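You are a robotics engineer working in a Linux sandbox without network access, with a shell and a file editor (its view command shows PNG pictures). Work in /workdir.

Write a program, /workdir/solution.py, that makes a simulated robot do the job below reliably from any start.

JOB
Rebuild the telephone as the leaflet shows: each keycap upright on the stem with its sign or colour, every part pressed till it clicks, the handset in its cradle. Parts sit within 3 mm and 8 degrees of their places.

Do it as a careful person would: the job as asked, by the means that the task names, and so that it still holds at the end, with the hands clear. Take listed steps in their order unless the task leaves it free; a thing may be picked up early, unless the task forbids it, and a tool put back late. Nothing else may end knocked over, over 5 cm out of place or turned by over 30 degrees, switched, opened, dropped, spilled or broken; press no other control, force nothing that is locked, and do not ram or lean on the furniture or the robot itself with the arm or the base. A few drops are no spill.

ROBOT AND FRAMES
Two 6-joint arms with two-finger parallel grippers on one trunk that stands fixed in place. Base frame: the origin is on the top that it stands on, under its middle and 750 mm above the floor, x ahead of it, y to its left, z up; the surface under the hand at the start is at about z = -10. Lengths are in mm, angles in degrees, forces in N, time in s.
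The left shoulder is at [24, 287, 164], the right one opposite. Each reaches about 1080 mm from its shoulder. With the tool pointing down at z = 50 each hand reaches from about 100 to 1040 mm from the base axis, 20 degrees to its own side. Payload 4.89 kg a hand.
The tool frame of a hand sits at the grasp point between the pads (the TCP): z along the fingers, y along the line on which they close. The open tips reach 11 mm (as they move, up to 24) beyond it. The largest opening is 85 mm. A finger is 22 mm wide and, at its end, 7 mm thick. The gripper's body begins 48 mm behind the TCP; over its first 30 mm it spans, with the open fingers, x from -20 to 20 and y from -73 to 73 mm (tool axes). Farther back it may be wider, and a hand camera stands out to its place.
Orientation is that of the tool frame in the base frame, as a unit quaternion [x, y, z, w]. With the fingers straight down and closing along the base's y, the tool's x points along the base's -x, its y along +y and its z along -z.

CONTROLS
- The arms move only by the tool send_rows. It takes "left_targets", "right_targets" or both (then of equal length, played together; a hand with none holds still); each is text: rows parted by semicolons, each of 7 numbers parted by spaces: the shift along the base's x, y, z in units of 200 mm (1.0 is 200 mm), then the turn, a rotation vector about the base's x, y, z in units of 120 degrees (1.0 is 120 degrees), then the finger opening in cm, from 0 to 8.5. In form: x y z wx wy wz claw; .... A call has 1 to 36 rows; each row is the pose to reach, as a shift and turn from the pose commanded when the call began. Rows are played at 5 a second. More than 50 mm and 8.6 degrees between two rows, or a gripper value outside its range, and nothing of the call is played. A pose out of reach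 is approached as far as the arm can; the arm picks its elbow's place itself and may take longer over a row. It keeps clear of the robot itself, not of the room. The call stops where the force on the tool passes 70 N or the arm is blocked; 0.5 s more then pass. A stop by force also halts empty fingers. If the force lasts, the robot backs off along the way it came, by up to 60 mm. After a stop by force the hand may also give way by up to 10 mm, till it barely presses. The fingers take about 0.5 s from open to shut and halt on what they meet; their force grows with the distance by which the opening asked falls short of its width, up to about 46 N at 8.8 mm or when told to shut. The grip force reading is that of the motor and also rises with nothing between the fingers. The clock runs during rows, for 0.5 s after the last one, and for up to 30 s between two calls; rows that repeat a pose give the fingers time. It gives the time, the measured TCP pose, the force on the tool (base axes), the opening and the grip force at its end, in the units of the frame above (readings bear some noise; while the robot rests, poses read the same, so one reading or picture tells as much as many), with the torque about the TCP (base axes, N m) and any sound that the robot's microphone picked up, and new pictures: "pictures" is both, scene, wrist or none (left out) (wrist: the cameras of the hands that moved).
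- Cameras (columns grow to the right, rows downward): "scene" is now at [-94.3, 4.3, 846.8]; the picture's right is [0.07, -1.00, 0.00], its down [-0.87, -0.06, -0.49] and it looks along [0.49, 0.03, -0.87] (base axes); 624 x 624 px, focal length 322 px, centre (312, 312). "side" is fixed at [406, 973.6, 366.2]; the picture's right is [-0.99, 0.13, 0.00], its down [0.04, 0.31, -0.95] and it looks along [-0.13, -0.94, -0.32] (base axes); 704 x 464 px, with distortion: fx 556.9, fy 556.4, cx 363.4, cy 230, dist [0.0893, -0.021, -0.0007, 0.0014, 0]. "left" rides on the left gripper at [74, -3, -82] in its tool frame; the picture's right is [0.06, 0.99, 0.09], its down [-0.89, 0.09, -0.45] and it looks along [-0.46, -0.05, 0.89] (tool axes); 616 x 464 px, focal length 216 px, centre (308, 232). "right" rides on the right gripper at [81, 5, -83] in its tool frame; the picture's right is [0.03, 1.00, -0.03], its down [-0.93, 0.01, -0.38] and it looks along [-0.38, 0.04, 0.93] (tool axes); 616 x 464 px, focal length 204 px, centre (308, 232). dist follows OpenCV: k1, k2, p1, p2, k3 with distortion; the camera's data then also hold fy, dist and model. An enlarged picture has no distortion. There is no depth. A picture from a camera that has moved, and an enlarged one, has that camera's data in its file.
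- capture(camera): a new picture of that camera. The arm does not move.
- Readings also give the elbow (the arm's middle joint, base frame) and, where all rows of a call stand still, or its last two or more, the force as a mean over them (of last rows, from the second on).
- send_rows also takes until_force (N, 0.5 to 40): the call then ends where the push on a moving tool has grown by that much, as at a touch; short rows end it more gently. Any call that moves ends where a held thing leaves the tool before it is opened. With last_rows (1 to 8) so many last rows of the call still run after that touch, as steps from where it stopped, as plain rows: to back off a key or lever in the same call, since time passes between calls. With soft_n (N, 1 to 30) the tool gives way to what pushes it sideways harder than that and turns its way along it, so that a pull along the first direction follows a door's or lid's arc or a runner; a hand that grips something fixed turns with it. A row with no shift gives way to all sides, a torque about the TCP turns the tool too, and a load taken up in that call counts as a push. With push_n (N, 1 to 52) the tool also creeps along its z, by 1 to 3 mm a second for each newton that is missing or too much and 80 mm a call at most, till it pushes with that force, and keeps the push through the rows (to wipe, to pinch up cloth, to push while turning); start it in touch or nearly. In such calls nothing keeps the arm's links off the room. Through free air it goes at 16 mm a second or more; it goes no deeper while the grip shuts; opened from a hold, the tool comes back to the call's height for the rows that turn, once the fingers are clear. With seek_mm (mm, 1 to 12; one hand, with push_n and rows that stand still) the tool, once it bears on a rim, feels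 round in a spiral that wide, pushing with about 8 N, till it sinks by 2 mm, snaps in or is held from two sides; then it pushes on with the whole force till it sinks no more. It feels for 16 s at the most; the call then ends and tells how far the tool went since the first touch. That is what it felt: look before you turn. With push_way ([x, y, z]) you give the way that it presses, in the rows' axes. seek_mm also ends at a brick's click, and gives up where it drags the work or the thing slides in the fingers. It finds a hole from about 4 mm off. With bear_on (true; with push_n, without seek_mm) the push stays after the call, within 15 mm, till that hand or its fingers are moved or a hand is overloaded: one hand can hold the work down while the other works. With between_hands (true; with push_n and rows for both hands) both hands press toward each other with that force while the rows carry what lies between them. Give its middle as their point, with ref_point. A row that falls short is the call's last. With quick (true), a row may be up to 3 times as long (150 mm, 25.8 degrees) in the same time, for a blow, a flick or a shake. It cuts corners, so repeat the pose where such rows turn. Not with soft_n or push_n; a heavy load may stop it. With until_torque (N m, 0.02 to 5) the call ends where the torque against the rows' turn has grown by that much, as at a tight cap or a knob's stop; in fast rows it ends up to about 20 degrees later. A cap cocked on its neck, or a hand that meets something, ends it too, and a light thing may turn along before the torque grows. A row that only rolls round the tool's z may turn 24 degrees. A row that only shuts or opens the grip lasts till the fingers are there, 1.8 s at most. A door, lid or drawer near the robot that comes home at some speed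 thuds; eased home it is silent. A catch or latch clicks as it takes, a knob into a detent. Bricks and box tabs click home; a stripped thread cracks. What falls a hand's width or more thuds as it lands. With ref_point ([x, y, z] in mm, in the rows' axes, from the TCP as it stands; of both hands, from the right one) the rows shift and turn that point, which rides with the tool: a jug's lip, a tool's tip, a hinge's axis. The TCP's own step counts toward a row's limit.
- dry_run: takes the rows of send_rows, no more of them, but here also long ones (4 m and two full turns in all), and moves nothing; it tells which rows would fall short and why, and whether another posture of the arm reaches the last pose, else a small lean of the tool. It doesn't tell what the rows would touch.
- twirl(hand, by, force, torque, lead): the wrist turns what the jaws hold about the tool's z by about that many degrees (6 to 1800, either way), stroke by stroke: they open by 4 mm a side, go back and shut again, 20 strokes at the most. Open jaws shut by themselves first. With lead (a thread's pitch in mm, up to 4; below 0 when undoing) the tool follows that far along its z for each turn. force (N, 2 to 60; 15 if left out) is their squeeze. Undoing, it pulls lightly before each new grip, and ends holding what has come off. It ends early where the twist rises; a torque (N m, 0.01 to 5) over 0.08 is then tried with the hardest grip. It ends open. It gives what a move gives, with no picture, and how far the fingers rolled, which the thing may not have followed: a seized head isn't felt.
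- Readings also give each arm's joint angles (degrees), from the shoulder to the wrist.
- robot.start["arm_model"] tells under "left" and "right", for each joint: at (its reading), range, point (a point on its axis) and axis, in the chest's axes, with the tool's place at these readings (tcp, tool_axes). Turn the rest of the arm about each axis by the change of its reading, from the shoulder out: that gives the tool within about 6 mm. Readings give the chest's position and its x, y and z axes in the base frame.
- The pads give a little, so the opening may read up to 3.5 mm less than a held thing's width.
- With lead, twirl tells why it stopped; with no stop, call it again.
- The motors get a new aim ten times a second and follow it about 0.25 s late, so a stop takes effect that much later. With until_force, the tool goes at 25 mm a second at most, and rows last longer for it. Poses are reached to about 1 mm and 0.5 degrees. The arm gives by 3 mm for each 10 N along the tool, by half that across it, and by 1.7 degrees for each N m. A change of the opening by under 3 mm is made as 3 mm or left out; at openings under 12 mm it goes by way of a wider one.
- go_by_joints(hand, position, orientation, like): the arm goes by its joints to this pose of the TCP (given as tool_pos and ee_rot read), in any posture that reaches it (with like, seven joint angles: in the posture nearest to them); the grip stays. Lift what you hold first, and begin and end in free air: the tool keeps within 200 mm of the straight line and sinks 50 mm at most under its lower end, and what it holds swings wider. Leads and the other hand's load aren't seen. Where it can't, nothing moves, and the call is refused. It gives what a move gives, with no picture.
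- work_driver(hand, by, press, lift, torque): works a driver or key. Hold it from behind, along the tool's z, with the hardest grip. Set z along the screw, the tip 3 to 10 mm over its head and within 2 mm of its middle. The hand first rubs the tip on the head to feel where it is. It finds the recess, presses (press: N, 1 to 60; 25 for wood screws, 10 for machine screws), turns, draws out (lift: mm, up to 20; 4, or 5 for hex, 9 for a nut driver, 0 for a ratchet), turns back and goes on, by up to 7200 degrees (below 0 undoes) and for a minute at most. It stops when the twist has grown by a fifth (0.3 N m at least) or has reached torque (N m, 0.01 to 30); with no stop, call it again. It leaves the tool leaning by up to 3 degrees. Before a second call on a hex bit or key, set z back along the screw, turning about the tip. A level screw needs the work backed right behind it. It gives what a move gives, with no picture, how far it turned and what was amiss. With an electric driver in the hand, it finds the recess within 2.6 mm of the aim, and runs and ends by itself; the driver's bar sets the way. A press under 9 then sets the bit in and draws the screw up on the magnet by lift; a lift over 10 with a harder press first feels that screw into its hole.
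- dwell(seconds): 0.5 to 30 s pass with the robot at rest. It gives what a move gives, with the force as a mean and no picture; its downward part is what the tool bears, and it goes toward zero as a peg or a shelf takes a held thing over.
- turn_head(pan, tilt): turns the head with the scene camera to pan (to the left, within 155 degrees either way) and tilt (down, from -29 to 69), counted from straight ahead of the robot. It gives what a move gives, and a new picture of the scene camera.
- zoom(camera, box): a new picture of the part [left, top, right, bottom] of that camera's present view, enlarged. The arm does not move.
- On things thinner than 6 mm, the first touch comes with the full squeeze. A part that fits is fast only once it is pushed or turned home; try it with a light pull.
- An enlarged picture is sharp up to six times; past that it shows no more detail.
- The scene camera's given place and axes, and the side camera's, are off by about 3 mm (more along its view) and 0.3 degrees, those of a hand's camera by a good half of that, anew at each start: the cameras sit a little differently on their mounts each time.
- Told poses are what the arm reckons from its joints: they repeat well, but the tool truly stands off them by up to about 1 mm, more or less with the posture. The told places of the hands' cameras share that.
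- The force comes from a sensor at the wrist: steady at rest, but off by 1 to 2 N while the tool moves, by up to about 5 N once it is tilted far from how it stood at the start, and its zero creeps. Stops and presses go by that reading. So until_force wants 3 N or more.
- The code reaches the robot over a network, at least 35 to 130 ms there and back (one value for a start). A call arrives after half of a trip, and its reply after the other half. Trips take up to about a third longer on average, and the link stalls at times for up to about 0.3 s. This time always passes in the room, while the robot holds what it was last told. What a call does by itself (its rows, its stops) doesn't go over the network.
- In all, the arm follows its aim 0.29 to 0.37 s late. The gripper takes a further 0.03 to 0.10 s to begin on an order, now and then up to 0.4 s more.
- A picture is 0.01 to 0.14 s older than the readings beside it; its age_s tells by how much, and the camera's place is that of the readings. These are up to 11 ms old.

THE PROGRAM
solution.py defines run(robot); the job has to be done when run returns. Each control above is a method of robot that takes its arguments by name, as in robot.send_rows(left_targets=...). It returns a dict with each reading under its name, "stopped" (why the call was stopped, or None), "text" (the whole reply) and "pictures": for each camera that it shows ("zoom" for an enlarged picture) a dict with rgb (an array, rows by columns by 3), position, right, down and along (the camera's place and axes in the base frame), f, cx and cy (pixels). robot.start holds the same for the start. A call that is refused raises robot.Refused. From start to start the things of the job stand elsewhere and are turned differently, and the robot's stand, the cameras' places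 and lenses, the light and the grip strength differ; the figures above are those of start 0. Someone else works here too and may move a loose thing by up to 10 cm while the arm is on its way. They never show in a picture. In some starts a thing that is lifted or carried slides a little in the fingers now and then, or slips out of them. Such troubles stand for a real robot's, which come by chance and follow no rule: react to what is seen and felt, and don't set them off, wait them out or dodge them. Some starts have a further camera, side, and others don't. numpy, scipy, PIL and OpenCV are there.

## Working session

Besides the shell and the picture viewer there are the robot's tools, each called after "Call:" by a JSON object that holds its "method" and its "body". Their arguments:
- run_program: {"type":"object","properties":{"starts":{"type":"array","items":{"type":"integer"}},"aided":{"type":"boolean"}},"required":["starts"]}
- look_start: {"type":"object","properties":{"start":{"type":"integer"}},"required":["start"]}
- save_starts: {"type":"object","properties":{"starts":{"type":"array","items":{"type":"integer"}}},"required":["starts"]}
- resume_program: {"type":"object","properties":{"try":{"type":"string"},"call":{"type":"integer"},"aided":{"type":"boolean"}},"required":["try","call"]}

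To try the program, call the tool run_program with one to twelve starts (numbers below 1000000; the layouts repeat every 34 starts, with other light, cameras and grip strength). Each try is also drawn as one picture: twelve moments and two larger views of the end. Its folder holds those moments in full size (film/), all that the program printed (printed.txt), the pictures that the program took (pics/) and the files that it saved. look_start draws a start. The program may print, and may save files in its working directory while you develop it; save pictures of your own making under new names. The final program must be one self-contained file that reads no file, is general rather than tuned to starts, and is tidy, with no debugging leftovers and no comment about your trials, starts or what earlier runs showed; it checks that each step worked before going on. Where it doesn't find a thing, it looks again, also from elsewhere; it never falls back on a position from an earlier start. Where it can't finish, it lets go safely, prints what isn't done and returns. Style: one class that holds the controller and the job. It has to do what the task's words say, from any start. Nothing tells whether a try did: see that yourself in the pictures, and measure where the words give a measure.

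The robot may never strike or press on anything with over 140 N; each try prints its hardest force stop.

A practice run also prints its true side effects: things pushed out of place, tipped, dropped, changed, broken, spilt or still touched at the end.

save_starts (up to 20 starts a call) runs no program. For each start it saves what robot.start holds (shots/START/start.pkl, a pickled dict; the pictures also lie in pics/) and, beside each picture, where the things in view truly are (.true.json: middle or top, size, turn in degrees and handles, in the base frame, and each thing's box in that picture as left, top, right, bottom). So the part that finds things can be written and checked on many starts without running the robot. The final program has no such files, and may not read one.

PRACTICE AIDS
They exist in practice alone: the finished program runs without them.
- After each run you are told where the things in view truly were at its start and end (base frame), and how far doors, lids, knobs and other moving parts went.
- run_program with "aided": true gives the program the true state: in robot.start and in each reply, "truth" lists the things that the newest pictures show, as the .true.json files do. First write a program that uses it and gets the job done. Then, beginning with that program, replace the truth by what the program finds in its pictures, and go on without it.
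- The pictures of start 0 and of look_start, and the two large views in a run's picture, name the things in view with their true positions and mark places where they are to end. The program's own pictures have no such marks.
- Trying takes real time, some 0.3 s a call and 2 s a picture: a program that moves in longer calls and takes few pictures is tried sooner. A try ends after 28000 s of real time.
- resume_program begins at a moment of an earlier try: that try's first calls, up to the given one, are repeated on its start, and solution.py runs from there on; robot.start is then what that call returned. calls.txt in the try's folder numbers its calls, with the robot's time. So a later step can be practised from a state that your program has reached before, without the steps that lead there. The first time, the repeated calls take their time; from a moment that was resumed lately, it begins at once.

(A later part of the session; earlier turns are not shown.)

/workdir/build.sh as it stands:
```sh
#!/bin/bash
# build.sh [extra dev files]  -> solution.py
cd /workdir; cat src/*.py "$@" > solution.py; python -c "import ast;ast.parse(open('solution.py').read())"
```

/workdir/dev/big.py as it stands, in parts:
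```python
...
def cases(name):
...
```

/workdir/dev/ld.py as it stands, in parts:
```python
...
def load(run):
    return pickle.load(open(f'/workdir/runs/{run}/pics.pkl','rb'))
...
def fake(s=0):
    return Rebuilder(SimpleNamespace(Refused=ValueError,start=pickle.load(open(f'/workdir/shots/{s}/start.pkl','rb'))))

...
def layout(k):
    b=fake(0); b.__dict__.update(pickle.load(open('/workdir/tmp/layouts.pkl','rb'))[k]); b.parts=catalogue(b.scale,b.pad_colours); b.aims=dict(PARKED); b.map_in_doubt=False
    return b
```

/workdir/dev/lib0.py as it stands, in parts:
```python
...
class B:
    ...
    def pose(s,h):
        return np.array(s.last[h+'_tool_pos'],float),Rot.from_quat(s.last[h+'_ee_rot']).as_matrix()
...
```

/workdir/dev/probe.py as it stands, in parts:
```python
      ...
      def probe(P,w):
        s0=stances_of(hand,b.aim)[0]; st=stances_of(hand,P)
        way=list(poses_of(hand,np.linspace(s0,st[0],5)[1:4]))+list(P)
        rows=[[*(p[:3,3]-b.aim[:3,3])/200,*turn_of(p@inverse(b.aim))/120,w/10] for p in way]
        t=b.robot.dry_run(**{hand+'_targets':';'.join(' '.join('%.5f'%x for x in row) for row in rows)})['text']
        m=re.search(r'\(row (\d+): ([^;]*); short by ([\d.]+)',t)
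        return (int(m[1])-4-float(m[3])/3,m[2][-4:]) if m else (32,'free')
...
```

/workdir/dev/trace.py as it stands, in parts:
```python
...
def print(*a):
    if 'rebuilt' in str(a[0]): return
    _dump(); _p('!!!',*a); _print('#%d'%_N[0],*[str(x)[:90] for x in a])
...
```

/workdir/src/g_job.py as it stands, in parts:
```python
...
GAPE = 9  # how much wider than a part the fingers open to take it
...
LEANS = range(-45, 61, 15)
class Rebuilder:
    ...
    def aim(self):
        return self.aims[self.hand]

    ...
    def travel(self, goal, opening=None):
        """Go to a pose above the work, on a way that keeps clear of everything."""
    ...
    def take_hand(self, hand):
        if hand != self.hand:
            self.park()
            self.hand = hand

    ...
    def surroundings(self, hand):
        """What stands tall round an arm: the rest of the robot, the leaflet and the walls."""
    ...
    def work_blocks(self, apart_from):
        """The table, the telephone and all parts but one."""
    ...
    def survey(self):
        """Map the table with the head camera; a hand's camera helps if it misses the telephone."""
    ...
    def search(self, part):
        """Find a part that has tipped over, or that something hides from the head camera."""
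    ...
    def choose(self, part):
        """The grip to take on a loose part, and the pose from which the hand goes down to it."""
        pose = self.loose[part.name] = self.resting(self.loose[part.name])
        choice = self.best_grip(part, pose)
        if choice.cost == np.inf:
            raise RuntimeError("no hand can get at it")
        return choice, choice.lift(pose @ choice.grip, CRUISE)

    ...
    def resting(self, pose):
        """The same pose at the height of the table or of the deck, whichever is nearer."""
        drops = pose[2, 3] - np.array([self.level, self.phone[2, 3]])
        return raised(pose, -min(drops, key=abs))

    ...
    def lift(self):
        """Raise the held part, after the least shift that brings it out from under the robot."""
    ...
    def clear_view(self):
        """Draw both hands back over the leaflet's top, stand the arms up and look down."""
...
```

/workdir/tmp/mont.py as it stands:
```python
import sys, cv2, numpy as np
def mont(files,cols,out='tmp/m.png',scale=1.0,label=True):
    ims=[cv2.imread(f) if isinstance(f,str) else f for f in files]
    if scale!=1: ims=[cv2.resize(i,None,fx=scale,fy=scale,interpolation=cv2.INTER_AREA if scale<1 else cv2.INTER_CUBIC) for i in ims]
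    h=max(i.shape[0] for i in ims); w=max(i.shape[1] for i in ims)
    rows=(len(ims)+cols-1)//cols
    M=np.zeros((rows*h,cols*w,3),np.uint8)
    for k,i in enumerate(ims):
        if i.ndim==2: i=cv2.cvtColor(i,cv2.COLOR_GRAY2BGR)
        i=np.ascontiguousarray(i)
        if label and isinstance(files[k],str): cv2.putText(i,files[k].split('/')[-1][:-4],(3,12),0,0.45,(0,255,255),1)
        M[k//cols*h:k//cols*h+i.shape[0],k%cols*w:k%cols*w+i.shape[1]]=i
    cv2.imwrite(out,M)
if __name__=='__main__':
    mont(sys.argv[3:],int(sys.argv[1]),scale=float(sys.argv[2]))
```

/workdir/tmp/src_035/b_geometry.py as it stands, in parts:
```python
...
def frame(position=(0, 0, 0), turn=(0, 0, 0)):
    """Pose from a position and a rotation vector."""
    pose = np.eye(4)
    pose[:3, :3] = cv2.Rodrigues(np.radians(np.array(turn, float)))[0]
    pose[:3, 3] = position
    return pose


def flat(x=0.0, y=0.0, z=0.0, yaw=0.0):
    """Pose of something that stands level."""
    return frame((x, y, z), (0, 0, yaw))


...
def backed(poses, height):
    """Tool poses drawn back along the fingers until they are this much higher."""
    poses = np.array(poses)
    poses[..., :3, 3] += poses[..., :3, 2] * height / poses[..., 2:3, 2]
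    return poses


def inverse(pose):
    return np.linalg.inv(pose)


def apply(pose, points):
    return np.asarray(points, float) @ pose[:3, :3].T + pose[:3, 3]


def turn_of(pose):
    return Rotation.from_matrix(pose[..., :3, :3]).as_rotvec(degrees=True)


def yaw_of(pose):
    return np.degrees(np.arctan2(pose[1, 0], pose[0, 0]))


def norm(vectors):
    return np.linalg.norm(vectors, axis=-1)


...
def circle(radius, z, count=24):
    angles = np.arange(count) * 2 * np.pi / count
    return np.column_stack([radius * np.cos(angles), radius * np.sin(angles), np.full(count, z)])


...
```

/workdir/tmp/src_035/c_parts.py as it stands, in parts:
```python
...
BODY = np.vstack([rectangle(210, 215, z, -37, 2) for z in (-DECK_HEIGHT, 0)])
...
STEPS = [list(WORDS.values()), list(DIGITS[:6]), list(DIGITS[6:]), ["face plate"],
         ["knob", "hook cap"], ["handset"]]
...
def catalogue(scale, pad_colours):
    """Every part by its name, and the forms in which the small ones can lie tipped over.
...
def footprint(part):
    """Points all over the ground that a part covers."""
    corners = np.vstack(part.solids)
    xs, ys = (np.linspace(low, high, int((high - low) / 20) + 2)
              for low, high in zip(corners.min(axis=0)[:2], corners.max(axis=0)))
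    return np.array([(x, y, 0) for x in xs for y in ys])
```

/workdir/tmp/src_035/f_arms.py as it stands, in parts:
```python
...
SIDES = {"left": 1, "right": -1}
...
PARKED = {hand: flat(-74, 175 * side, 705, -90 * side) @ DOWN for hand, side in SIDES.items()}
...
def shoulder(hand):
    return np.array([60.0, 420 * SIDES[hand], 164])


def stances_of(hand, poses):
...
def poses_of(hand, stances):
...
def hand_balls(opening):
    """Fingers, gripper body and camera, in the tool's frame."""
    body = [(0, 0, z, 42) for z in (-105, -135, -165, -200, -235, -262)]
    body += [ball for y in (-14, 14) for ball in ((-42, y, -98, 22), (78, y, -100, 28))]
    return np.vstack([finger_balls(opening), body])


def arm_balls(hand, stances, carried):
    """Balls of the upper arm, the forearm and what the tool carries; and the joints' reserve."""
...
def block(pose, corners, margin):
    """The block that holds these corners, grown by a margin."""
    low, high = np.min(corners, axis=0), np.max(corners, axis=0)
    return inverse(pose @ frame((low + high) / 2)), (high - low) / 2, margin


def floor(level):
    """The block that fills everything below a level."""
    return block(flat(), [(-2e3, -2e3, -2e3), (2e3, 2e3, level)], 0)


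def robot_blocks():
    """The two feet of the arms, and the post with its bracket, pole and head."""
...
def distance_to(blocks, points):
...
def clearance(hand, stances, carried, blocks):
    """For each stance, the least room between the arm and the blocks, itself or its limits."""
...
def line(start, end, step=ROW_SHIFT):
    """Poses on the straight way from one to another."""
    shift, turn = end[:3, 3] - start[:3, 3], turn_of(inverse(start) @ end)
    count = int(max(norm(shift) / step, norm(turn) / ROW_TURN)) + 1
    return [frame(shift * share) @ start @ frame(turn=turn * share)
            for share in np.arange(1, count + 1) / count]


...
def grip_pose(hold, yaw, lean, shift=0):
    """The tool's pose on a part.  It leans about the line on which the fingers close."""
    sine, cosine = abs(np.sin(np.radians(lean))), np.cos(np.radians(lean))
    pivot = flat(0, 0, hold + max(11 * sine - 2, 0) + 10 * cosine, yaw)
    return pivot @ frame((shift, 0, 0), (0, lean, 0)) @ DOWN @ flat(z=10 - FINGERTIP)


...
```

View /workdir/tmp/m.png

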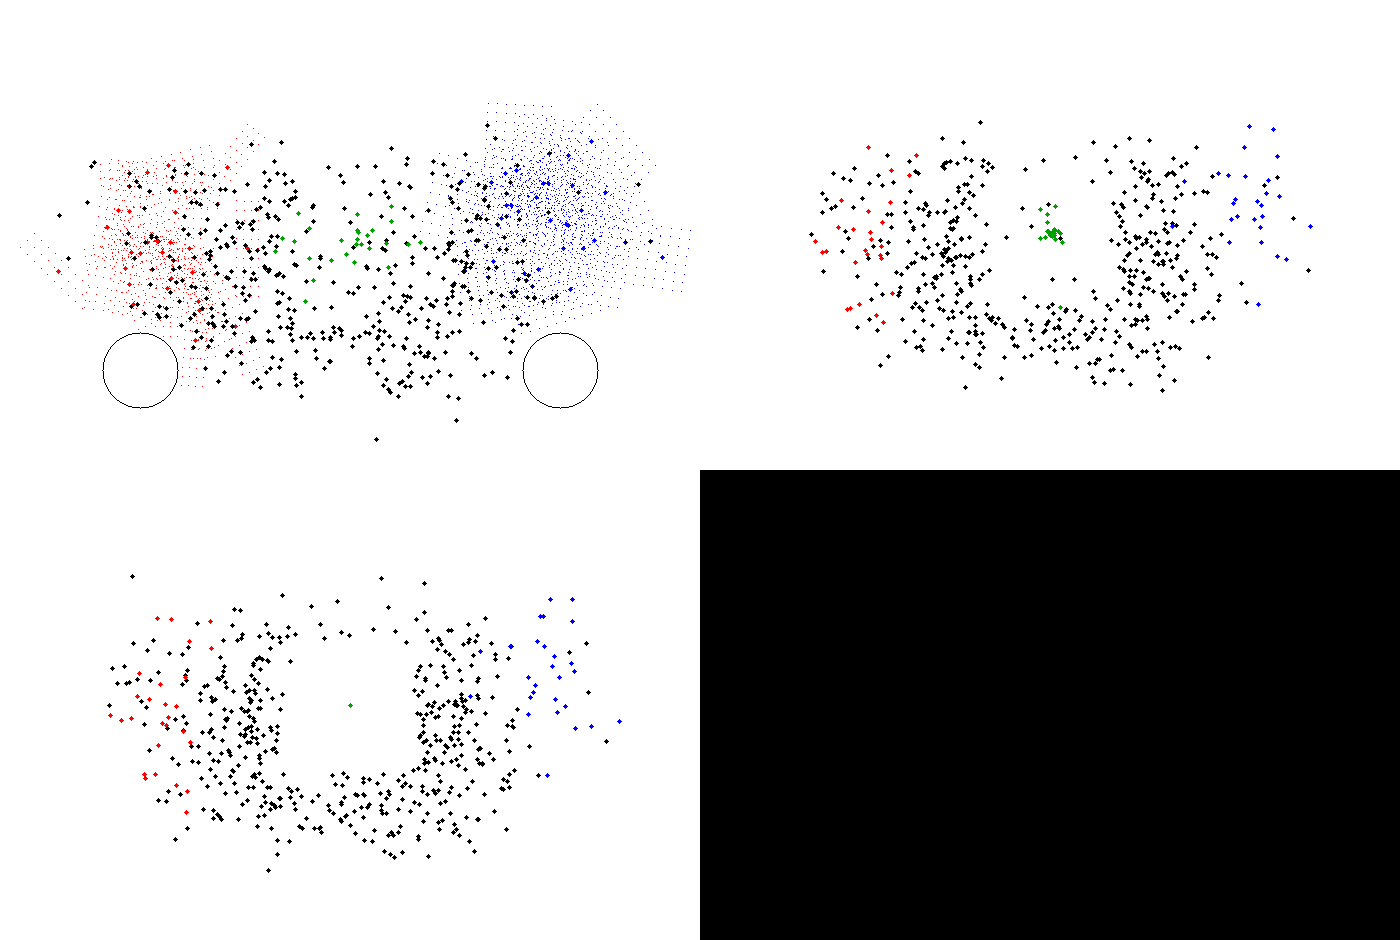

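```bash
cd /workdir && for r in 013_start5 014_start2 029_start6; do echo == $r; head -c 1500 runs/$r/printed.txt; done; echo; cat dev/t_probe3.py; cat dev/probe.py | head -40
```

```text
== 013_start5
seated 0 t=89 real=186 cpu=40
== 014_start2
28  0  21   21   21   21   21   21   21   21   21   22   22   22   22 
28 15  21   21   13  -11f -11f  21   21   21    4   21   22   21   21 
28 30 -11f -11f -11f -11f -11f  21b -11f -11f -11f -11f -11f -11f -11f
28 45 -11f -11f -11f -11f -11f  21b -11f -11f -11f  21b  21b  21b  21b
28 60 -11f -11f -11f -11f -11f  21b  21d  21d  21d  21b  21b  21b  21b
0  0  21   21   21   21   21   21   21   21   21   22   22   22   22 
0 30 -11f -11f -11f -11f -11f  21b -11f -11f -11f -11f -11f -11f -11f
60  0  21   21   21   21   21   21   21   21   21   22   22   22   22 
60 30 -11f -11f -11f -11f -11f -11f -11f -11f -11f -11f -11f -11f -11f
seated 0 t=36 real=47 cpu=4
== 029_start6
(-0.1, 1.4, 4, -0.3, 0.4, 0) every row is in reach
(-4, 0, 0, 0, 0, 0) every row is in reach
(0, 0, 0, 0, 6, 0) every row is in reach
(0, 0, 0, -8, 0, 0) every row is in reach
(0, 40, 0, 0, 0, 0) every row is in reach
(0, 0, 30, 0, 0, 0) every row is in reach
(0, 0, 0, 0, 0, 20) every row is in reach
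(0, 0, 0, 0, 0, -20) every row is in reach


def _main(b):
    r=b.robot
    for k,(d,yaw) in enumerate(((( -100,0,0),0),((0,150,0),60),((0,-150,30),-60),((-60,0,-30),0))):
        b.go(line(b.aim,flat(*d)@b.aim@flat(yaw=yaw)))
        T=b.tool(); out=[]
        for j in range(4):
            z=r.zoom(camera='left',box=[250,200,350,275])
            if k==j==0: _print(list(z), z['text'][:300])
            c=view_of(z['pictures']['zoom']).pose@inverse(b.mounts['left'])
            out.append('c'+str((inverse(T)@c)[:3,3]))
            if j>=1:
                b.reading.update(r.dwell(seconds=0.5)); out.append('t'+str((inverse(T)@b.tool())[:3,3]))
        _print(*out)

def _main(b):
    import re
    b.clear_view(); b.survey()
    for hand in ('right','left'):
      b.take_hand(hand); sd=-SIDES[hand]
      home=poses_of(hand,np.array([[50*sd,600,200,0,0,0.]]))[0]
      b.travel(home,0)
      def probe(P,w):
        s0=stances_of(hand,b.aim)[0]; st=stances_of(hand,P)
        way=list(poses_of(hand,np.linspace(s0,st[0],5)[1:4]))+list(P)
        rows=[[*(p[:3,3]-b.aim[:3,3])/200,*turn_of(p@inverse(b.aim))/120,w/10] for p in way]
        t=b.robot.dry_run(**{hand+'_targets':';'.join(' '.join('%.5f'%x for x in row) for row in rows)})['text']
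        m=re.search(r'\(row (\d+): ([^;]*); short by ([\d.]+)',t)
        return (int(m[1])-4-float(m[3])/3,m[2][-4:]) if m else (32,'free')
      for z in (140,120,100,80,60,40,20,0):
        line_=[]
        for az in (-135,-120,-105,-90,-75,-60,-45,-30,-15,0,15):
            g=frame(turn=(0,0,az*sd))@frame(turn=(0,40 if az<-20 else 30,0))@DOWN@flat(z=-FINGERTIP); a=np.radians(az*sd)
            P=np.array([flat(60+r*np.cos(a),420*sd+r*np.sin(a),z)@g for r in 160-3.*np.arange(32)])
            k,why=probe(P,0); line_.append('%3d%s'%(160-3*k,why[0]))
        _print('%3d'%z,*line_)
```

```bash
cd /workdir && cat > tmp/q8.py <<'E'
exec(open('/workdir/dev/ld.py').read())
b=layout(25); name='8'; b.loose={k:p for k,p in b.loose.items() if k in(name,'face plate','handset','knob','hook cap')}
part=b.parts[name]
for i in range(4):
    c,above=b.choose(part); b.hand=c.hand
    print(c.hand,c.cost,c.width,stances_of(c.hand,above))
    b.go=lambda *a: print('   ok',len(a[0]))
    t=time.time()
    try: b.travel(above,c.width+GAPE)
    except RuntimeError as e: print('  ',e,time.time()-t)
E
python tmp/q8.py; tail -30 runs/036_start25/calls.txt | awk '{printf "%s %s %s; ",$1,$2,$4}'
```

```text
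right 48.14775393006151 19.029831811395614 [[ 114.9   416.83   89.7     5.14  -29.6  -100.33]]
   there is no free way 15.306423902511597
right 43.49073077601186 19.029831811395614 [[114.9  416.83  89.7    5.14 -29.6   79.67]]
   there is no free way 14.862476825714111
right 60.14775393006151 19.029831811395614 [[ 114.9   416.83   89.7     5.14  -29.6  -100.33]]
   there is no free way 13.655361890792847
right 63.49073077601186 19.029831811395614 [[114.9  416.83  89.7    5.14 -29.6   79.67]]
   there is no free way 14.841926336288452
477 705.4 zoom; 478 705.4 zoom; 479 705.5 zoom; 480 705.5 zoom; 481 705.6 zoom; 482 705.6 zoom; 483 705.7 zoom; 484 705.8 zoom; 485 705.8 zoom; 486 705.9 zoom; 487 705.9 zoom; 488 706.0 zoom; 489 734.4 zoom; 490 734.4 zoom; 491 734.5 zoom; 492 734.5 zoom; 493 734.6 zoom; 494 734.6 zoom; 495 734.7 zoom; 496 735.0 zoom; 497 735.0 zoom; 498 735.1 zoom; 499 735.1 zoom; 500 735.2 zoom; 501 735.2 zoom; 502 735.3 zoom; 503 735.4 zoom; 504 735.4 zoom; 505 735.5 zoom; 506 735.5 zoom; 
```

```bash
cd /workdir && cat > dev/cases.py <<'E'
# random layouts: things of one layout, robot stand of another
_L=pickle.load(open('/workdir/tmp/layouts.pkl','rb')); _F=fake(0); _C={}
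import copy
def scene(seed):
    rng=np.random.default_rng(seed); i,j=rng.choice(sorted(_L),2); l=_L[i]
    T=flat(*rng.normal(0,(15,25)),0,0)@_L[j]['table'][0]@inverse(l['table'][0]); T[2,3]=0
    b=copy.copy(_F); b.__dict__.update(l); b.aims=dict(PARKED); b.map_in_doubt=False; b.bad_stances=[]; b.seated={}; b.setbacks=Counter(); b.openings=dict(b.openings); b.reading=dict(b.reading)
    if i not in _C: _C[i]=catalogue(b.scale,b.pad_colours)
    b.parts=_C[i]; b.table=T@l['table'][0],l['table'][1]; b.leaflet=T@l['leaflet'][0],l['leaflet'][1]; b.phone=T@l['phone']; b.loose={}
    for n,p in l['loose'].items():
        if b.parts[n].pitch: continue
        large=b.parts[n].sag>0
        p=b.resting(T@p@flat(yaw=rng.uniform(-180,180) if n!='face plate' else 0)); F=apply(p,footprint(b.parts[n]))[:,:2] if large else p[None,:2,3]
        rf=min(norm(F-shoulder(h)[:2]).min() for h in SIDES); rp=norm(F).min()
        if rf>(78 if large else 104) and rp>72: b.loose[n]=p
    if 'handset' in b.loose:
        F=apply(b.loose['handset'],footprint(b.parts['handset'])+(0,0,1))
        if distance_to(b.surroundings('left')[-4:]+[block(b.phone,b.scale*BODY,0)],F).min()<12: del b.loose['handset']
        else:
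            for n in list(b.loose):
                if not b.parts[n].sag and norm(F-b.loose[n][:3,3]).min()<30: del b.loose[n]
    return b
def tight(b,n):
    p=b.loose[n]; return distance_to(b.surroundings('left')[:10]+b.surroundings('left')[-4:],p[None,:3,3]+(0,0,40))[0]<(110 if b.parts[n].sag else 35) or p[0,3]<0
def only(b,n):
    step=[k for k,s in enumerate(STEPS) if n in s][0]
    for s in STEPS[:step]:
        for m in s: b.loose.pop(m,None); b.seated[m]=b.parts[m].seats[0]
    return b
E
cat > tmp/q9.py <<'E'
exec(open('/workdir/dev/ld.py').read()); exec(open('/workdir/dev/cases.py').read())
def room(b,part,pose,yaws,leans,shifts,width,tilts=(0,)):
    best=-99; lift=raised if part.sag else backed
    G=np.array([pose@flat(0,0,part.hold+10,y)@frame(turn=(t,0,0))@flat(0,0,-part.hold-10,-y)@grip_pose(part.hold,y,l,s) for y in yaws for l in leans for s in shifts for t in tilts])
    car=hand_balls(width+GAPE)
    for hand in SIDES:
        S=b.surroundings(hand); c=clearance(hand,stances_of(hand,G),car,S); g=G[c>0]; c=c[c>0]
        if not len(g): continue
        for h in (32,64): c=np.minimum(c,clearance(hand,stances_of(hand,lift(g,h)),car,S))
        ok=clearance(hand,stances_of(hand,g),car,b.work_blocks(part.name))>0
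        if ok.any(): best=max(best,c[ok].max())
    return round(best)
N=Counter(); t=time.time()
for seed in range(int(sys.argv[1]),int(sys.argv[2])):
    b0=scene(seed)
    for n in list(b0.loose):
        if not tight(b0,n): continue
        b=only(scene(seed),n); part=b.parts[n]; pose=b.loose[n]; N[n if part.sag else 'small']+=1
        r=-99
        for rel,yaws,w,s in part.grips:
            r=max(r,room(b,part,pose,yaws,LEANS,[s],w))
            if r>3: break
        if r>3: continue
        rel,yaws,w,s=part.grips[0]
        if part.sag: alt=dict(l75=room(b,part,pose,yaws,[75],[-8,0,8],w),s20=room(b,part,pose,yaws,LEANS,[-20,20],w),s35=room(b,part,pose,yaws,LEANS,[-35,35],w),t15=room(b,part,pose,yaws,LEANS,[0],w,(-15,15)),t30=room(b,part,pose,yaws,LEANS,[0],w,(-30,30)))
        else: w=max(g[2] for g in part.grips); alt=dict(anyyaw=room(b,part,pose,range(0,360,15),LEANS,[0],w),anys=room(b,part,pose,range(0,360,15),LEANS,[-4,4],w))
        print(seed,n,pose[:2,3].round(),round(yaw_of(pose)),r,alt,flush=True)
print(N,time.time()-t)
E
export OMP_NUM_THREADS=1 OPENBLAS_NUM_THREADS=1; (python tmp/q9.py 0 120 > tmp/o1 &  python tmp/q9.py 120 240 > tmp/o2; wait); cat tmp/o1 tmp/o2
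```

```text
0 7 [137. 346.] 7 -99 {'anyyaw': -99, 'anys': 2}
4 9 [133. 344.] 116 -99 {'anyyaw': -99, 'anys': 0}
50 handset [183. 449.] -19 3 {'l75': -99, 's20': 11, 's35': 21, 't15': -99, 't30': 2}
55 handset [172. 368.] -18 -99 {'l75': -99, 's20': -99, 's35': 1, 't15': -99, 't30': -99}
79 6 [152. 369.] 49 2 {'anyyaw': -99, 'anys': 1}
95 MAID [124. 332.] 104 2 {'anyyaw': -99, 'anys': 2}
98 8 [ 71. 309.] -55 3 {'anyyaw': 3, 'anys': 7}
111 MAID [ 89. 312.] -24 3 {'anyyaw': 1, 'anys': 5}
Counter({'small': 84, 'handset': 27, 'face plate': 8}) 10.877784252166748
134 handset [ 98. 285.] -87 3 {'l75': -99, 's20': 11, 's35': 21, 't15': 8, 't30': 14}
138 hook cap [100. 323.] -105 -99 {'anyyaw': -99, 'anys': 0}
139 HELP [ 100. -318.] -149 1 {'anyyaw': 1, 'anys': 5}
141 handset [171. 409.] 6 -99 {'l75': -99, 's20': -99, 's35': -99, 't15': -99, 't30': -99}
150 handset [190. 434.] 165 -99 {'l75': -99, 's20': 3, 's35': 13, 't15': 3, 't30': 5}
155 handset [184. 384.] 168 -99 {'l75': -99, 's20': -99, 's35': 2, 't15': -99, 't30': 2}
185 0 [150. 365.] 116 -99 {'anyyaw': -99, 'anys': 2}
193 hook cap [ 12. 322.] 130 2 {'anyyaw': 0, 'anys': 4}
211 8 [ 147. -353.] -89 2 {'anyyaw': 0, 'anys': 4}
229 handset [175. 363.] 135 -99 {'l75': -99, 's20': 0, 's35': 9, 't15': 1, 't30': 3}
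Counter({'small': 96, 'handset': 28, 'face plate': 4}) 11.113600492477417
```

```bash
cd /workdir && cat > dev/t_probe4.py <<'E'

def _main(b):
    b.clear_view(); b.survey(); rng=np.random.default_rng(0); R=[]
    for hand,foot in (('left','right'),('left','left'),('right','left')):
        b.take_hand(hand); sd=SIDES[hand]
        home=poses_of(hand,np.array([[-50*sd,600,200,0,0,0.] if hand!=foot else [0,330,200,20,0,0.]]))[0]
        b.travel(home,23); S=b.surroundings(hand); k=0 if foot=='left' else 2
        rest=S[:k]+S[k+2:]; n=0
        while n<160:
            a=np.radians(rng.uniform(-120,30))*SIDES[foot]; r=rng.uniform(90,135); big=rng.uniform()<.35; w=40 if big else rng.choice([23,31])
            g=flat(60+r*np.cos(a),420*SIDES[foot]+r*np.sin(a),-5,rng.uniform(0,360))@grip_pose(17 if big else 4.5,0,rng.choice(range(-45,76,15)))
            P=[backed(g,h) for h in (90,64,48,32,24,16,12,8,4,0)]; st=stances_of(hand,P); car=hand_balls(w)
            up,lo,tool,res=arm_balls(hand,st,car); balls=np.hstack([up[:,3:],lo,tool])
            c=clearance(hand,st,car,S)
            if res.min()<5 or (distance_to(rest+[floor(-5)],balls[...,:3])-balls[...,3]).min()<0 or not -22<c.min()<4 or c[0]<5: continue
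            s0=stances_of(hand,b.aim)[0]; way=np.linspace(s0,st[0],9)[1:-1]
            if clearance(hand,way,car,S).min()<0: continue
            n+=1; way=list(poses_of(hand,way))+P
            rows=[[*(p[:3,3]-b.aim[:3,3])/200,*turn_of(p@inverse(b.aim))/120,w/10] for p in way]
            try: t=b.robot.dry_run(**{hand+'_targets':';'.join(' '.join('%.5f'%x for x in row) for row in rows)})['text']
            except Exception as e: t='ERR '+str(e)
            R.append((hand,foot,w,P,t))
    _pickle.dump(R,open('probe.pkl','wb'))
E
./build.sh dev/trace.py dev/t_probe4.py
```

```text
(no output)
```

Call:
{"method": "run_program", "body": {"starts": [26], "aided": true}}

```text
start 26: the program ran to its end; ended at 90 s after 507 calls; force stops 0; side effects: none; picture: runs/037_start26/film.png
truly, at the start (base frame, mm): telephone base middle [270.0, -78.0, 17.0], turned -87.0 degrees; washed handset middle [125.0, 310.0, 14.0], turned -94.0 degrees; one keycap middle [48.0, -314.0, 3.0], turned -34.0 degrees; two keycap middle [120.0, -325.0, 3.0], turned -155.0 degrees; three keycap middle [230.0, -226.0, 3.0], turned 4.0 degrees; four keycap middle [288.0, 58.0, 3.0], turned -169.0 degrees; five keycap middle [37.0, 142.0, 3.0], turned -23.0 degrees; six keycap middle [154.0, -343.0, 3.0], turned -33.0 degrees; seven keycap middle [269.0, -242.0, 3.0], turned -108.0 degrees; eight keycap middle [271.0, 340.0, 3.0], turned -35.0 degrees; nine keycap middle [40.0, 194.0, 3.0], turned -42.0 degrees; star keycap middle [73.0, 6.0, 3.0], turned 103.0 degrees; zero keycap middle [375.0, 330.0, 3.0], turned 43.0 degrees; hash keycap middle [312.0, 172.0, 3.0], turned 164.0 degrees; help keycap middle [253.0, 133.0, 3.0], turned 80.0 degrees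; reception keycap middle [45.0, -72.0, 3.0], turned 129.0 degrees
truly, at the end (base frame, mm): telephone base middle [270.0, -78.0, 17.0], turned -87.0 degrees; washed handset middle [125.0, 310.0, 14.0], turned -94.0 degrees; one keycap middle [48.0, -314.0, 3.0], turned -34.0 degrees; two keycap middle [120.0, -325.0, 3.0], turned -155.0 degrees; three keycap middle [230.0, -226.0, 3.0], turned 4.0 degrees; four keycap middle [288.0, 58.0, 3.0], turned -169.0 degrees; five keycap middle [37.0, 142.0, 3.0], turned -23.0 degrees; six keycap middle [154.0, -343.0, 3.0], turned -33.0 degrees; seven keycap middle [269.0, -242.0, 3.0], turned -108.0 degrees; eight keycap middle [271.0, 340.0, 3.0], turned -35.0 degrees; nine keycap middle [40.0, 194.0, 3.0], turned -42.0 degrees; star keycap middle [73.0, 6.0, 3.0], turned 103.0 degrees; zero keycap middle [375.0, 330.0, 3.0], turned 43.0 degrees; hash keycap middle [312.0, 172.0, 3.0], turned 164.0 degrees; help keycap middle [253.0, 133.0, 3.0], turned 80.0 degrees; reception keycap middle [45.0, -72.0, 3.0], turned 129.0 degrees
seated 0 t=74 real=126 cpu=33
```

```bash
cd /workdir && cat > tmp/q10.py <<'E'
exec(open('/workdir/dev/ld.py').read())
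import re
R=pickle.load(open('runs/037_start26/probe.pkl','rb'))
C=Counter((h,f,re.sub(r'[-\d.]+','N',t)[:230]) for h,f,w,P,t in R)
for k,n in C.most_common(14): print(n,k)
print([t for *_,t in R if 'row ' in t and 'every' not in t][5])
E
python tmp/q10.py
```

```text
82 ('left', 'left', 'every row is in reach')
66 ('right', 'left', 'every row is in reach')
60 ('left', 'right', 'every row is in reach')
16 ('left', 'right', "left hand would fall short: row N, N, N, N, N, N (row N: the arm would meet the robot's body; short by N mm and N degrees; no clear posture reaches the last pose from here)")
15 ('left', 'right', "left hand would fall short: row N, N, N, N, N, N, N (row N: the arm would meet the robot's body; short by N mm and N degrees; no clear posture reaches the last pose from here)")
15 ('left', 'left', "left hand would fall short: row N, N, N, N, N (row N: the arm would meet the robot's body; short by N mm and N degrees; no clear posture reaches the last pose from here)")
14 ('right', 'left', "right hand would fall short: row N, N, N, N, N, N (row N: the arm would meet the robot's body; short by N mm and N degrees; no clear posture reaches the last pose from here)")
13 ('left', 'right', "left hand would fall short: row N, N, N, N, N (row N: the arm would meet the robot's body; short by N mm and N degrees; no clear posture reaches the last pose from here)")
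12 ('left', 'right', "left hand would fall short: row N, N, N (row N: the arm would meet the robot's body; short by N mm and N degrees; no clear posture reaches the last pose from here; it does with the tool turned by [N, N, N] degrees about the base a")
11 ('left', 'left', "left hand would fall short: row N, N, N (row N: the arm would meet the robot's body; short by N mm and N degrees; no clear posture reaches the last pose from here)")
10 ('right', 'left', "right hand would fall short: row N, N, N, N, N, N, N (row N: the arm would meet the robot's body; short by N mm and N degrees; no clear posture reaches the last pose from here)")
10 ('right', 'left', "right hand would fall short: row N, N, N, N, N (row N: the arm would meet the robot's body; short by N mm and N degrees; no clear posture reaches the last pose from here)")
9 ('left', 'right', "left hand would fall short: row N, N, N, N, N (row N: the arm would meet the robot's body; short by N mm and N degrees; no clear posture reaches the last pose from here; it does with the tool turned by [N, N, N] degrees about the ")
9 ('right', 'left', "right hand would fall short: row N, N (row N: the arm would meet the robot's body; short by N mm and N degrees; no clear posture reaches the last pose from here; it does with the tool turned by [N, N, N] degrees about the base axe")
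left hand would fall short: row 12, 13, 14, 15, 16, 17 (row 12: the arm would meet the robot's body; short by 5.0 mm and 0.0 degrees; no clear posture reaches the last pose from here; it does with the tool turned by [-14.0, 5.0, 0.0] degrees about the base axes)
```

```bash
cd /workdir && cat > tmp/q10.py <<'E'
exec(open('/workdir/dev/ld.py').read())
import re
R=pickle.load(open('runs/037_start26/probe.pkl','rb'))
print(Counter(m[1] for *_,t in R if (m:=re.search(r'\(row \d+: ([^;]*);',t))))
D=[]
for h,f,w,P,t in R:
    m=re.search(r'\(row (\d+): ([^;]*); short by ([\d.]+)',t)
    first=int(m[1])-8 if m else 10
    if first<0: print('early',h,f,t[:150]); continue
    st=stances_of(h,P); up,lo,tool,res=arm_balls(h,st,hand_balls(w)); k=0 if f=='left' else 2; B=robot_blocks()
    d0=distance_to(B[k:k+1],tool[...,:3])-tool[...,3]; d1=distance_to(B[k+1:k+2],tool[...,:3])-tool[...,3]
    own=(norm(tool[:, :, None, :3] - up[:, None, :, :3]) - tool[..., 3:] - up[:, None, :, 3]).min(axis=2)-15
    for i in ([first-1] if first>0 else [])+([first] if first<10 else []):
        ds=[d0[i],d1[i],own[i]]; j=np.argmin([d.min() for d in ds]); ball=ds[j].argmin()
        grp='pad' if ball<40 and ball%20<12 else 'link%d'%((ball%20-12)%3) if ball<40 and ball%20<18 else 'knuckle' if ball<40 else 'body' if ball<46 else 'cam' if ball%2 else 'plug'
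        D.append((('ball','col','own')[j],grp,i<first,round(ds[j].min(),1),float(m[3]) if i==first else 0,h,f,w,P[i]))
pickle.dump(D,open('tmp/probeD.pkl','wb'))
for key,g in itertools.groupby(sorted(D,key=lambda x:x[:4]),key=lambda x:x[:3]):
    g=[x[3] for x in g]; print(key,len(g),np.percentile(g,[0,10,25,50,75,90,100]).round(1))
E
python tmp/q10.py
```

```text
Counter({"the arm would meet the robot's body": 245, 'the arm would meet the other arm': 19, 'joint 6 at its end (1 is at the shoulder)': 8})
early left left left hand would fall short: row 7, 8, 9, 10, 11, 12, 13, 14, 15, 16, 17 (row 7: joint 6 at its end (1 is at the shoulder); short by 5.0 mm and 44.0 de
early left left left hand would fall short: row 7, 8, 9, 10, 11, 12, 13, 14, 15, 16, 17 (row 7: joint 6 at its end (1 is at the shoulder); short by 5.0 mm and 44.0 de
early left left left hand would fall short: row 7, 8, 9, 10, 11, 12, 13, 14, 15, 16, 17 (row 7: joint 6 at its end (1 is at the shoulder); short by 4.0 mm and 42.0 de
('ball', 'link0', True) 5 [-7.9 -6.6 -4.6 -3.6 -0.2  1.5  2.7]
('ball', 'link1', False) 34 [-11.5 -10.7  -9.5  -4.7  -3.2  -1.8   0.5]
('ball', 'link1', True) 70 [-13.5  -8.2  -6.3  -2.1   0.4   2.2  14.8]
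('ball', 'link2', False) 27 [-16.3 -13.2 -11.   -8.2  -6.7  -4.9  -3.4]
('ball', 'link2', True) 29 [-17.  -10.5  -8.5  -5.4  -2.6   0.2   2.1]
('ball', 'pad', False) 178 [-21.8 -10.   -5.9  -2.9   0.4   2.4  92.7]
('ball', 'pad', True) 315 [-18.   -9.2  -4.3   0.2   3.6   7.3  14.9]
('col', 'cam', False) 16 [-16.1 -13.  -10.9  -8.4  -3.1   3.2  14. ]
('col', 'cam', True) 25 [-15.4 -12.2  -8.3  -4.8   0.6  13.9  15.1]
('col', 'plug', True) 3 [ 8.7  9.9 11.8 14.8 15.6 16.2 16.5]
('own', 'cam', False) 13 [-15.3 -14.3 -12.5 -11.   -9.   -8.3  -2.2]
('own', 'cam', True) 25 [-13.3  -9.9  -7.2  -3.6   0.8   3.    8.3]
('own', 'link2', False) 1 [53.3 53.3 53.3 53.3 53.3 53.3 53.3]
```

```bash
cd /workdir && cat > tmp/q11.py <<'E'
exec(open('/workdir/dev/ld.py').read())
from scipy.optimize import minimize
D=[d for d in pickle.load(open('tmp/probeD.pkl','rb')) if d[0]=='ball' and d[3]<30]
for key,g in itertools.groupby(sorted([d for d in D if d[1]=='pad'],key=lambda x:(x[5],x[6],x[7],x[2])),key=lambda x:(x[5],x[6],x[7],x[2])):
    g=[x[3] for x in g]; print(key,len(g),np.percentile(g,[0,25,50,75,100]).round(1))
P=np.array([d[8] for d in D]); ok=np.array([d[2] for d in D]); W=np.array([d[7] for d in D]); F=np.array([shoulder(d[6])*(1,1,0) for d in D])
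def dist(x):
    zc,=x[:1]; c=np.einsum('nji,nj->ni',P[:,:3,:3],F+(0,0,zc)-P[:,:3,3]); out=[]
    for (k,y,z,r) in x[1:].reshape(-1,4):
        out.append(np.sqrt(c[:,0]**2+(abs(c[:,1])-k*W/20-y)**2+(c[:,2]-z)**2)-r)
    return np.min(out,axis=0)
def loss(x): return np.logaddexp(0,-np.where(ok,1,-1)*np.clip(dist(x),-6,6)).sum()
for x0 in ([42,0,10,5,112,0,35,-30,115],[42,10,4,5,112,10,22,-30,115],[42,0,0,0,120,0,35,-40,110]):
    r=minimize(loss,np.array(x0,float),method='Powell'); r=minimize(loss,r.x,method='BFGS'); d=dist(r.x); print(r.fun,r.x.round(1),((d>0)!=ok).sum(),len(ok),np.sort(abs(d[(d>0)!=ok]))[::-1][:12].round(1))
E
python tmp/q11.py
```

```text
('left', 'left', np.int64(23), False) 9 [-7.9 -2.3 -0.4  1.1  3.4]
('left', 'left', np.int64(23), True) 27 [-16.5  -4.1  -0.4   6.1  14.8]
('left', 'left', np.int64(31), False) 11 [-12.   -6.4  -2.   -1.4   1.6]
('left', 'left', np.int64(31), True) 33 [-17.2  -7.4  -4.    1.4   5.8]
('left', 'left', 40, False) 36 [-15.9  -6.5  -3.4  -0.    4.5]
('left', 'left', 40, True) 57 [-12.8  -2.    0.9   3.1  12.5]
('left', 'right', np.int64(23), False) 19 [-10.4  -4.   -1.7   1.3   4.4]
('left', 'right', np.int64(23), True) 34 [-15.9  -6.2   1.1   5.5  13.7]
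('left', 'right', np.int64(31), False) 13 [-20.   -5.2  -1.8   0.3   3.8]
('left', 'right', np.int64(31), True) 27 [-16.2  -5.4   0.5   5.6  14.9]
('left', 'right', 40, False) 26 [-11.2  -7.1  -4.2  -1.8   3.6]
('left', 'right', 40, True) 40 [-8.7 -2.9 -0.1  2.8 10.1]
('right', 'left', np.int64(23), False) 18 [-7.5 -5.5 -3.   1.6  3.8]
('right', 'left', np.int64(23), True) 27 [-11.8  -4.1  -1.6   3.2  11.2]
('right', 'left', np.int64(31), False) 16 [-21.8 -10.4  -4.4   0.7   5.3]
('right', 'left', np.int64(31), True) 32 [-18.   -8.3  -0.1   3.1  13.2]
('right', 'left', 40, False) 28 [-12.9  -5.   -2.9  -1.1   2.2]
('right', 'left', 40, True) 38 [-14.3  -2.6   2.2   5.6   9.8]
595.315353171396 [ 70.   -1.3  15.5  22.7 113.5  -0.7  30.8 -14.9 113.4] 196 656 [9.1 8.4 8.  7.4 7.3 7.1 6.7 6.7 6.6 6.5 6.5 6.4]
595.3186596525297 [ 70.   -1.3  15.5  22.7 113.5  -0.7  30.9 -14.8 113.4] 196 656 [9.1 8.4 8.1 7.4 7.3 7.1 6.7 6.7 6.6 6.5 6.5 6.4]
595.637727177577 [ 69.4  -0.7  13.4  20.4 114.4  -0.5  30.7 -14.7 113.3] 191 656 [8.8 8.1 8.1 8.1 6.9 6.5 6.5 6.5 6.4 6.4 5.9 5.9]
```

```bash
cd /workdir && cat > tmp/q11.py <<'E'
exec(open('/workdir/dev/ld.py').read())
D=[d for d in pickle.load(open('tmp/probeD.pkl','rb')) if d[0]=='ball' and d[3]<30 and d[1]=='pad']
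ims=[]
def plot(f,lo,hi,name):
    im=np.full((300,450,3),255,np.uint8); cv2.line(im,(0,120),(450,120),(0,0,0)); cv2.putText(im,f'{name} {lo}..{hi}',(5,15),0,.5,(0,0,0))
    for d in D: cv2.circle(im,(int((f(d)-lo)/(hi-lo)*450),int(120-7*d[3])),2,(0,160,0) if d[2] else (0,0,255),-1)
    ims.append(im)
def rel(d): return (d[8][:3,3]-shoulder(d[6])*(1,1,0)-(0,0,42))
plot(lambda d:np.degrees(np.arctan2(rel(d)[1]*SIDES[d[6]],rel(d)[0])),-130,40,'azimuth')
plot(lambda d:rel(d)[2],-40,60,'z')
for k in range(3): plot(lambda d:-rel(d)@d[8][:3,k],-140,140,'tool '+'xyz'[k])
plot(lambda d:d[8][2,0],-1,1,'lean')
mont(ims,3)
E
python tmp/q11.py
```

```text
(no output)
```

View /workdir/tmp/m.png

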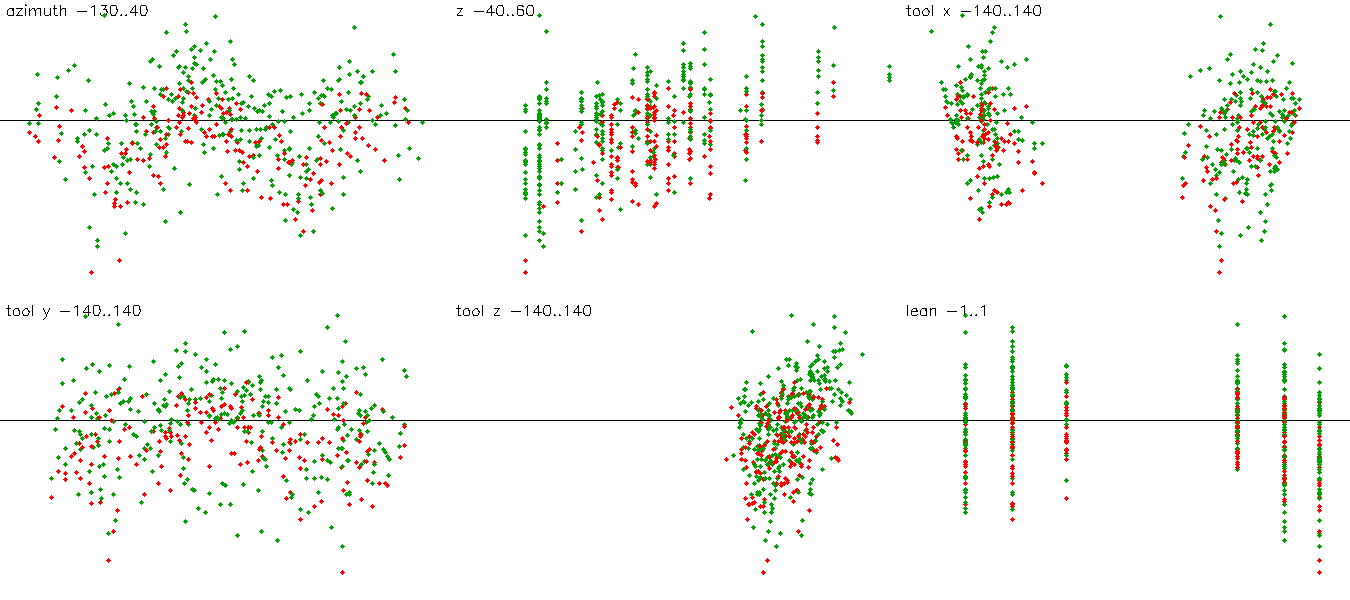

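```bash
cd /workdir && cat > tmp/q11.py <<'E'
exec(open('/workdir/dev/ld.py').read())
from scipy.optimize import minimize
D=[d for d in pickle.load(open('tmp/probeD.pkl','rb')) if d[0]=='ball' and d[3]<30]
P=np.array([d[8] for d in D]); ok=np.array([d[2] for d in D]); W=np.array([d[7] for d in D]); F=np.array([shoulder(d[6])*(1,1,0) for d in D])
B=np.array([hand_balls(w)[:40] for w in W]); X=np.einsum('nij,nkj->nki',P[:,:3,:3],B[...,:3])+(P[:,:3,3]-F)[:,None]
def fit(dist,x0):
    loss=lambda x: np.logaddexp(0,-np.where(ok,1,-1)*np.clip(dist(x),-6,6)).sum()
    r=minimize(loss,np.array(x0,float),method='Powell'); r=minimize(loss,r.x,method='BFGS'); d=dist(r.x); print(round(r.fun),r.x.round(1),((d>0)!=ok).sum(),len(ok),np.sort(d[~ok])[::-1][:8].round(1),np.sort(d[ok])[:8].round(1))
def mine(x):
    a,z,r=x; return (np.sqrt((abs(X[...,0])-a)**2+(abs(X[...,1])-a)**2+(X[...,2]-z)**2)-r-B[...,3]).min(axis=1)
fit(mine,[20,42,75])
def theirs(x):
    a,z=x[:2]; out=[]
    for i,j in itertools.product((-1,1),repeat=2):
        c=np.einsum('nji,nj->ni',P[:,:3,:3],F+(i*a,j*a,z)-P[:,:3,3])
        for (k,y,zz,r) in x[2:].reshape(-1,4): out.append(np.sqrt(c[:,0]**2+(abs(c[:,1])-k*W/20-y)**2+(c[:,2]-zz)**2)-r)
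    return np.min(out,axis=0)
fit(theirs,[25,45,10,4,12,80,10,22,-30,85]); fit(theirs,[25,45,0,14,12,80,0,35,-30,85])
E
python tmp/q11.py
```

```text
877 [16.2 48.  75.4] 234 656 [11.9 11.5 11.5 11.2 10.5 10.3  9.8  9.7] [-12.7 -11.3 -10.3  -9.7  -9.4  -8.7  -7.9  -7.8]
579 [  8.3  67.   -1.2  14.5  19.8 104.3  -2.6  35.6 -18.3 102.2] 194 656 [8.1 6.2 5.7 5.6 5.6 5.5 5.5 5.4] [-8.8 -7.1 -6.3 -5.9 -5.7 -5.3 -5.2 -5. ]
579 [  8.5  66.5  -0.7  13.7  19.1 104.   -3.6  37.4 -19.6 101.7] 197 656 [7.9 6.7 6.2 5.6 5.6 5.6 5.4 5.2] [-9.  -7.1 -6.3 -6.1 -5.9 -5.5 -5.4 -5.2]
```

```bash
cd /workdir && cat > tmp/q11.py <<'E'
exec(open('/workdir/dev/ld.py').read())
D=[d for d in pickle.load(open('tmp/probeD.pkl','rb')) if d[0]=='ball' and d[3]<30 and d[1]=='pad']
ims=[]
def near(d):
    c=apply(d[8],[(0,14,18),(0,-14,18)])-shoulder(d[6])*(1,1,0); return c[norm(c[:,:2]).argmin()]
for foot in SIDES:
  for zl,zh in ((-10,15),(15,30),(30,100)):
    im=np.full((330,450,3),255,np.uint8); cv2.putText(im,f'{foot} z {zl}..{zh}',(5,15),0,.5,(0,0,0))
    for r in (80,90,100,110,120): cv2.line(im,(0,320-7*(r-78)),(450,320-7*(r-78)),(200,200,200))
    for a in (0,-45,-90): cv2.line(im,(int((a+130)/170*450),0),(int((a+130)/170*450),330),(200,200,200))
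    for d in D:
        c=near(d)
        if d[6]==foot and zl<c[2]<=zh: cv2.circle(im,(int((np.degrees(np.arctan2(c[1]*SIDES[foot],c[0]))+130)/170*450),int(320-7*(norm(c[:2])-78))),2,(0,160,0) if d[2] else (0,0,255),-1)
    ims.append(im)
mont(ims,3)
E
python tmp/q11.py
```

```text
(no output)
```

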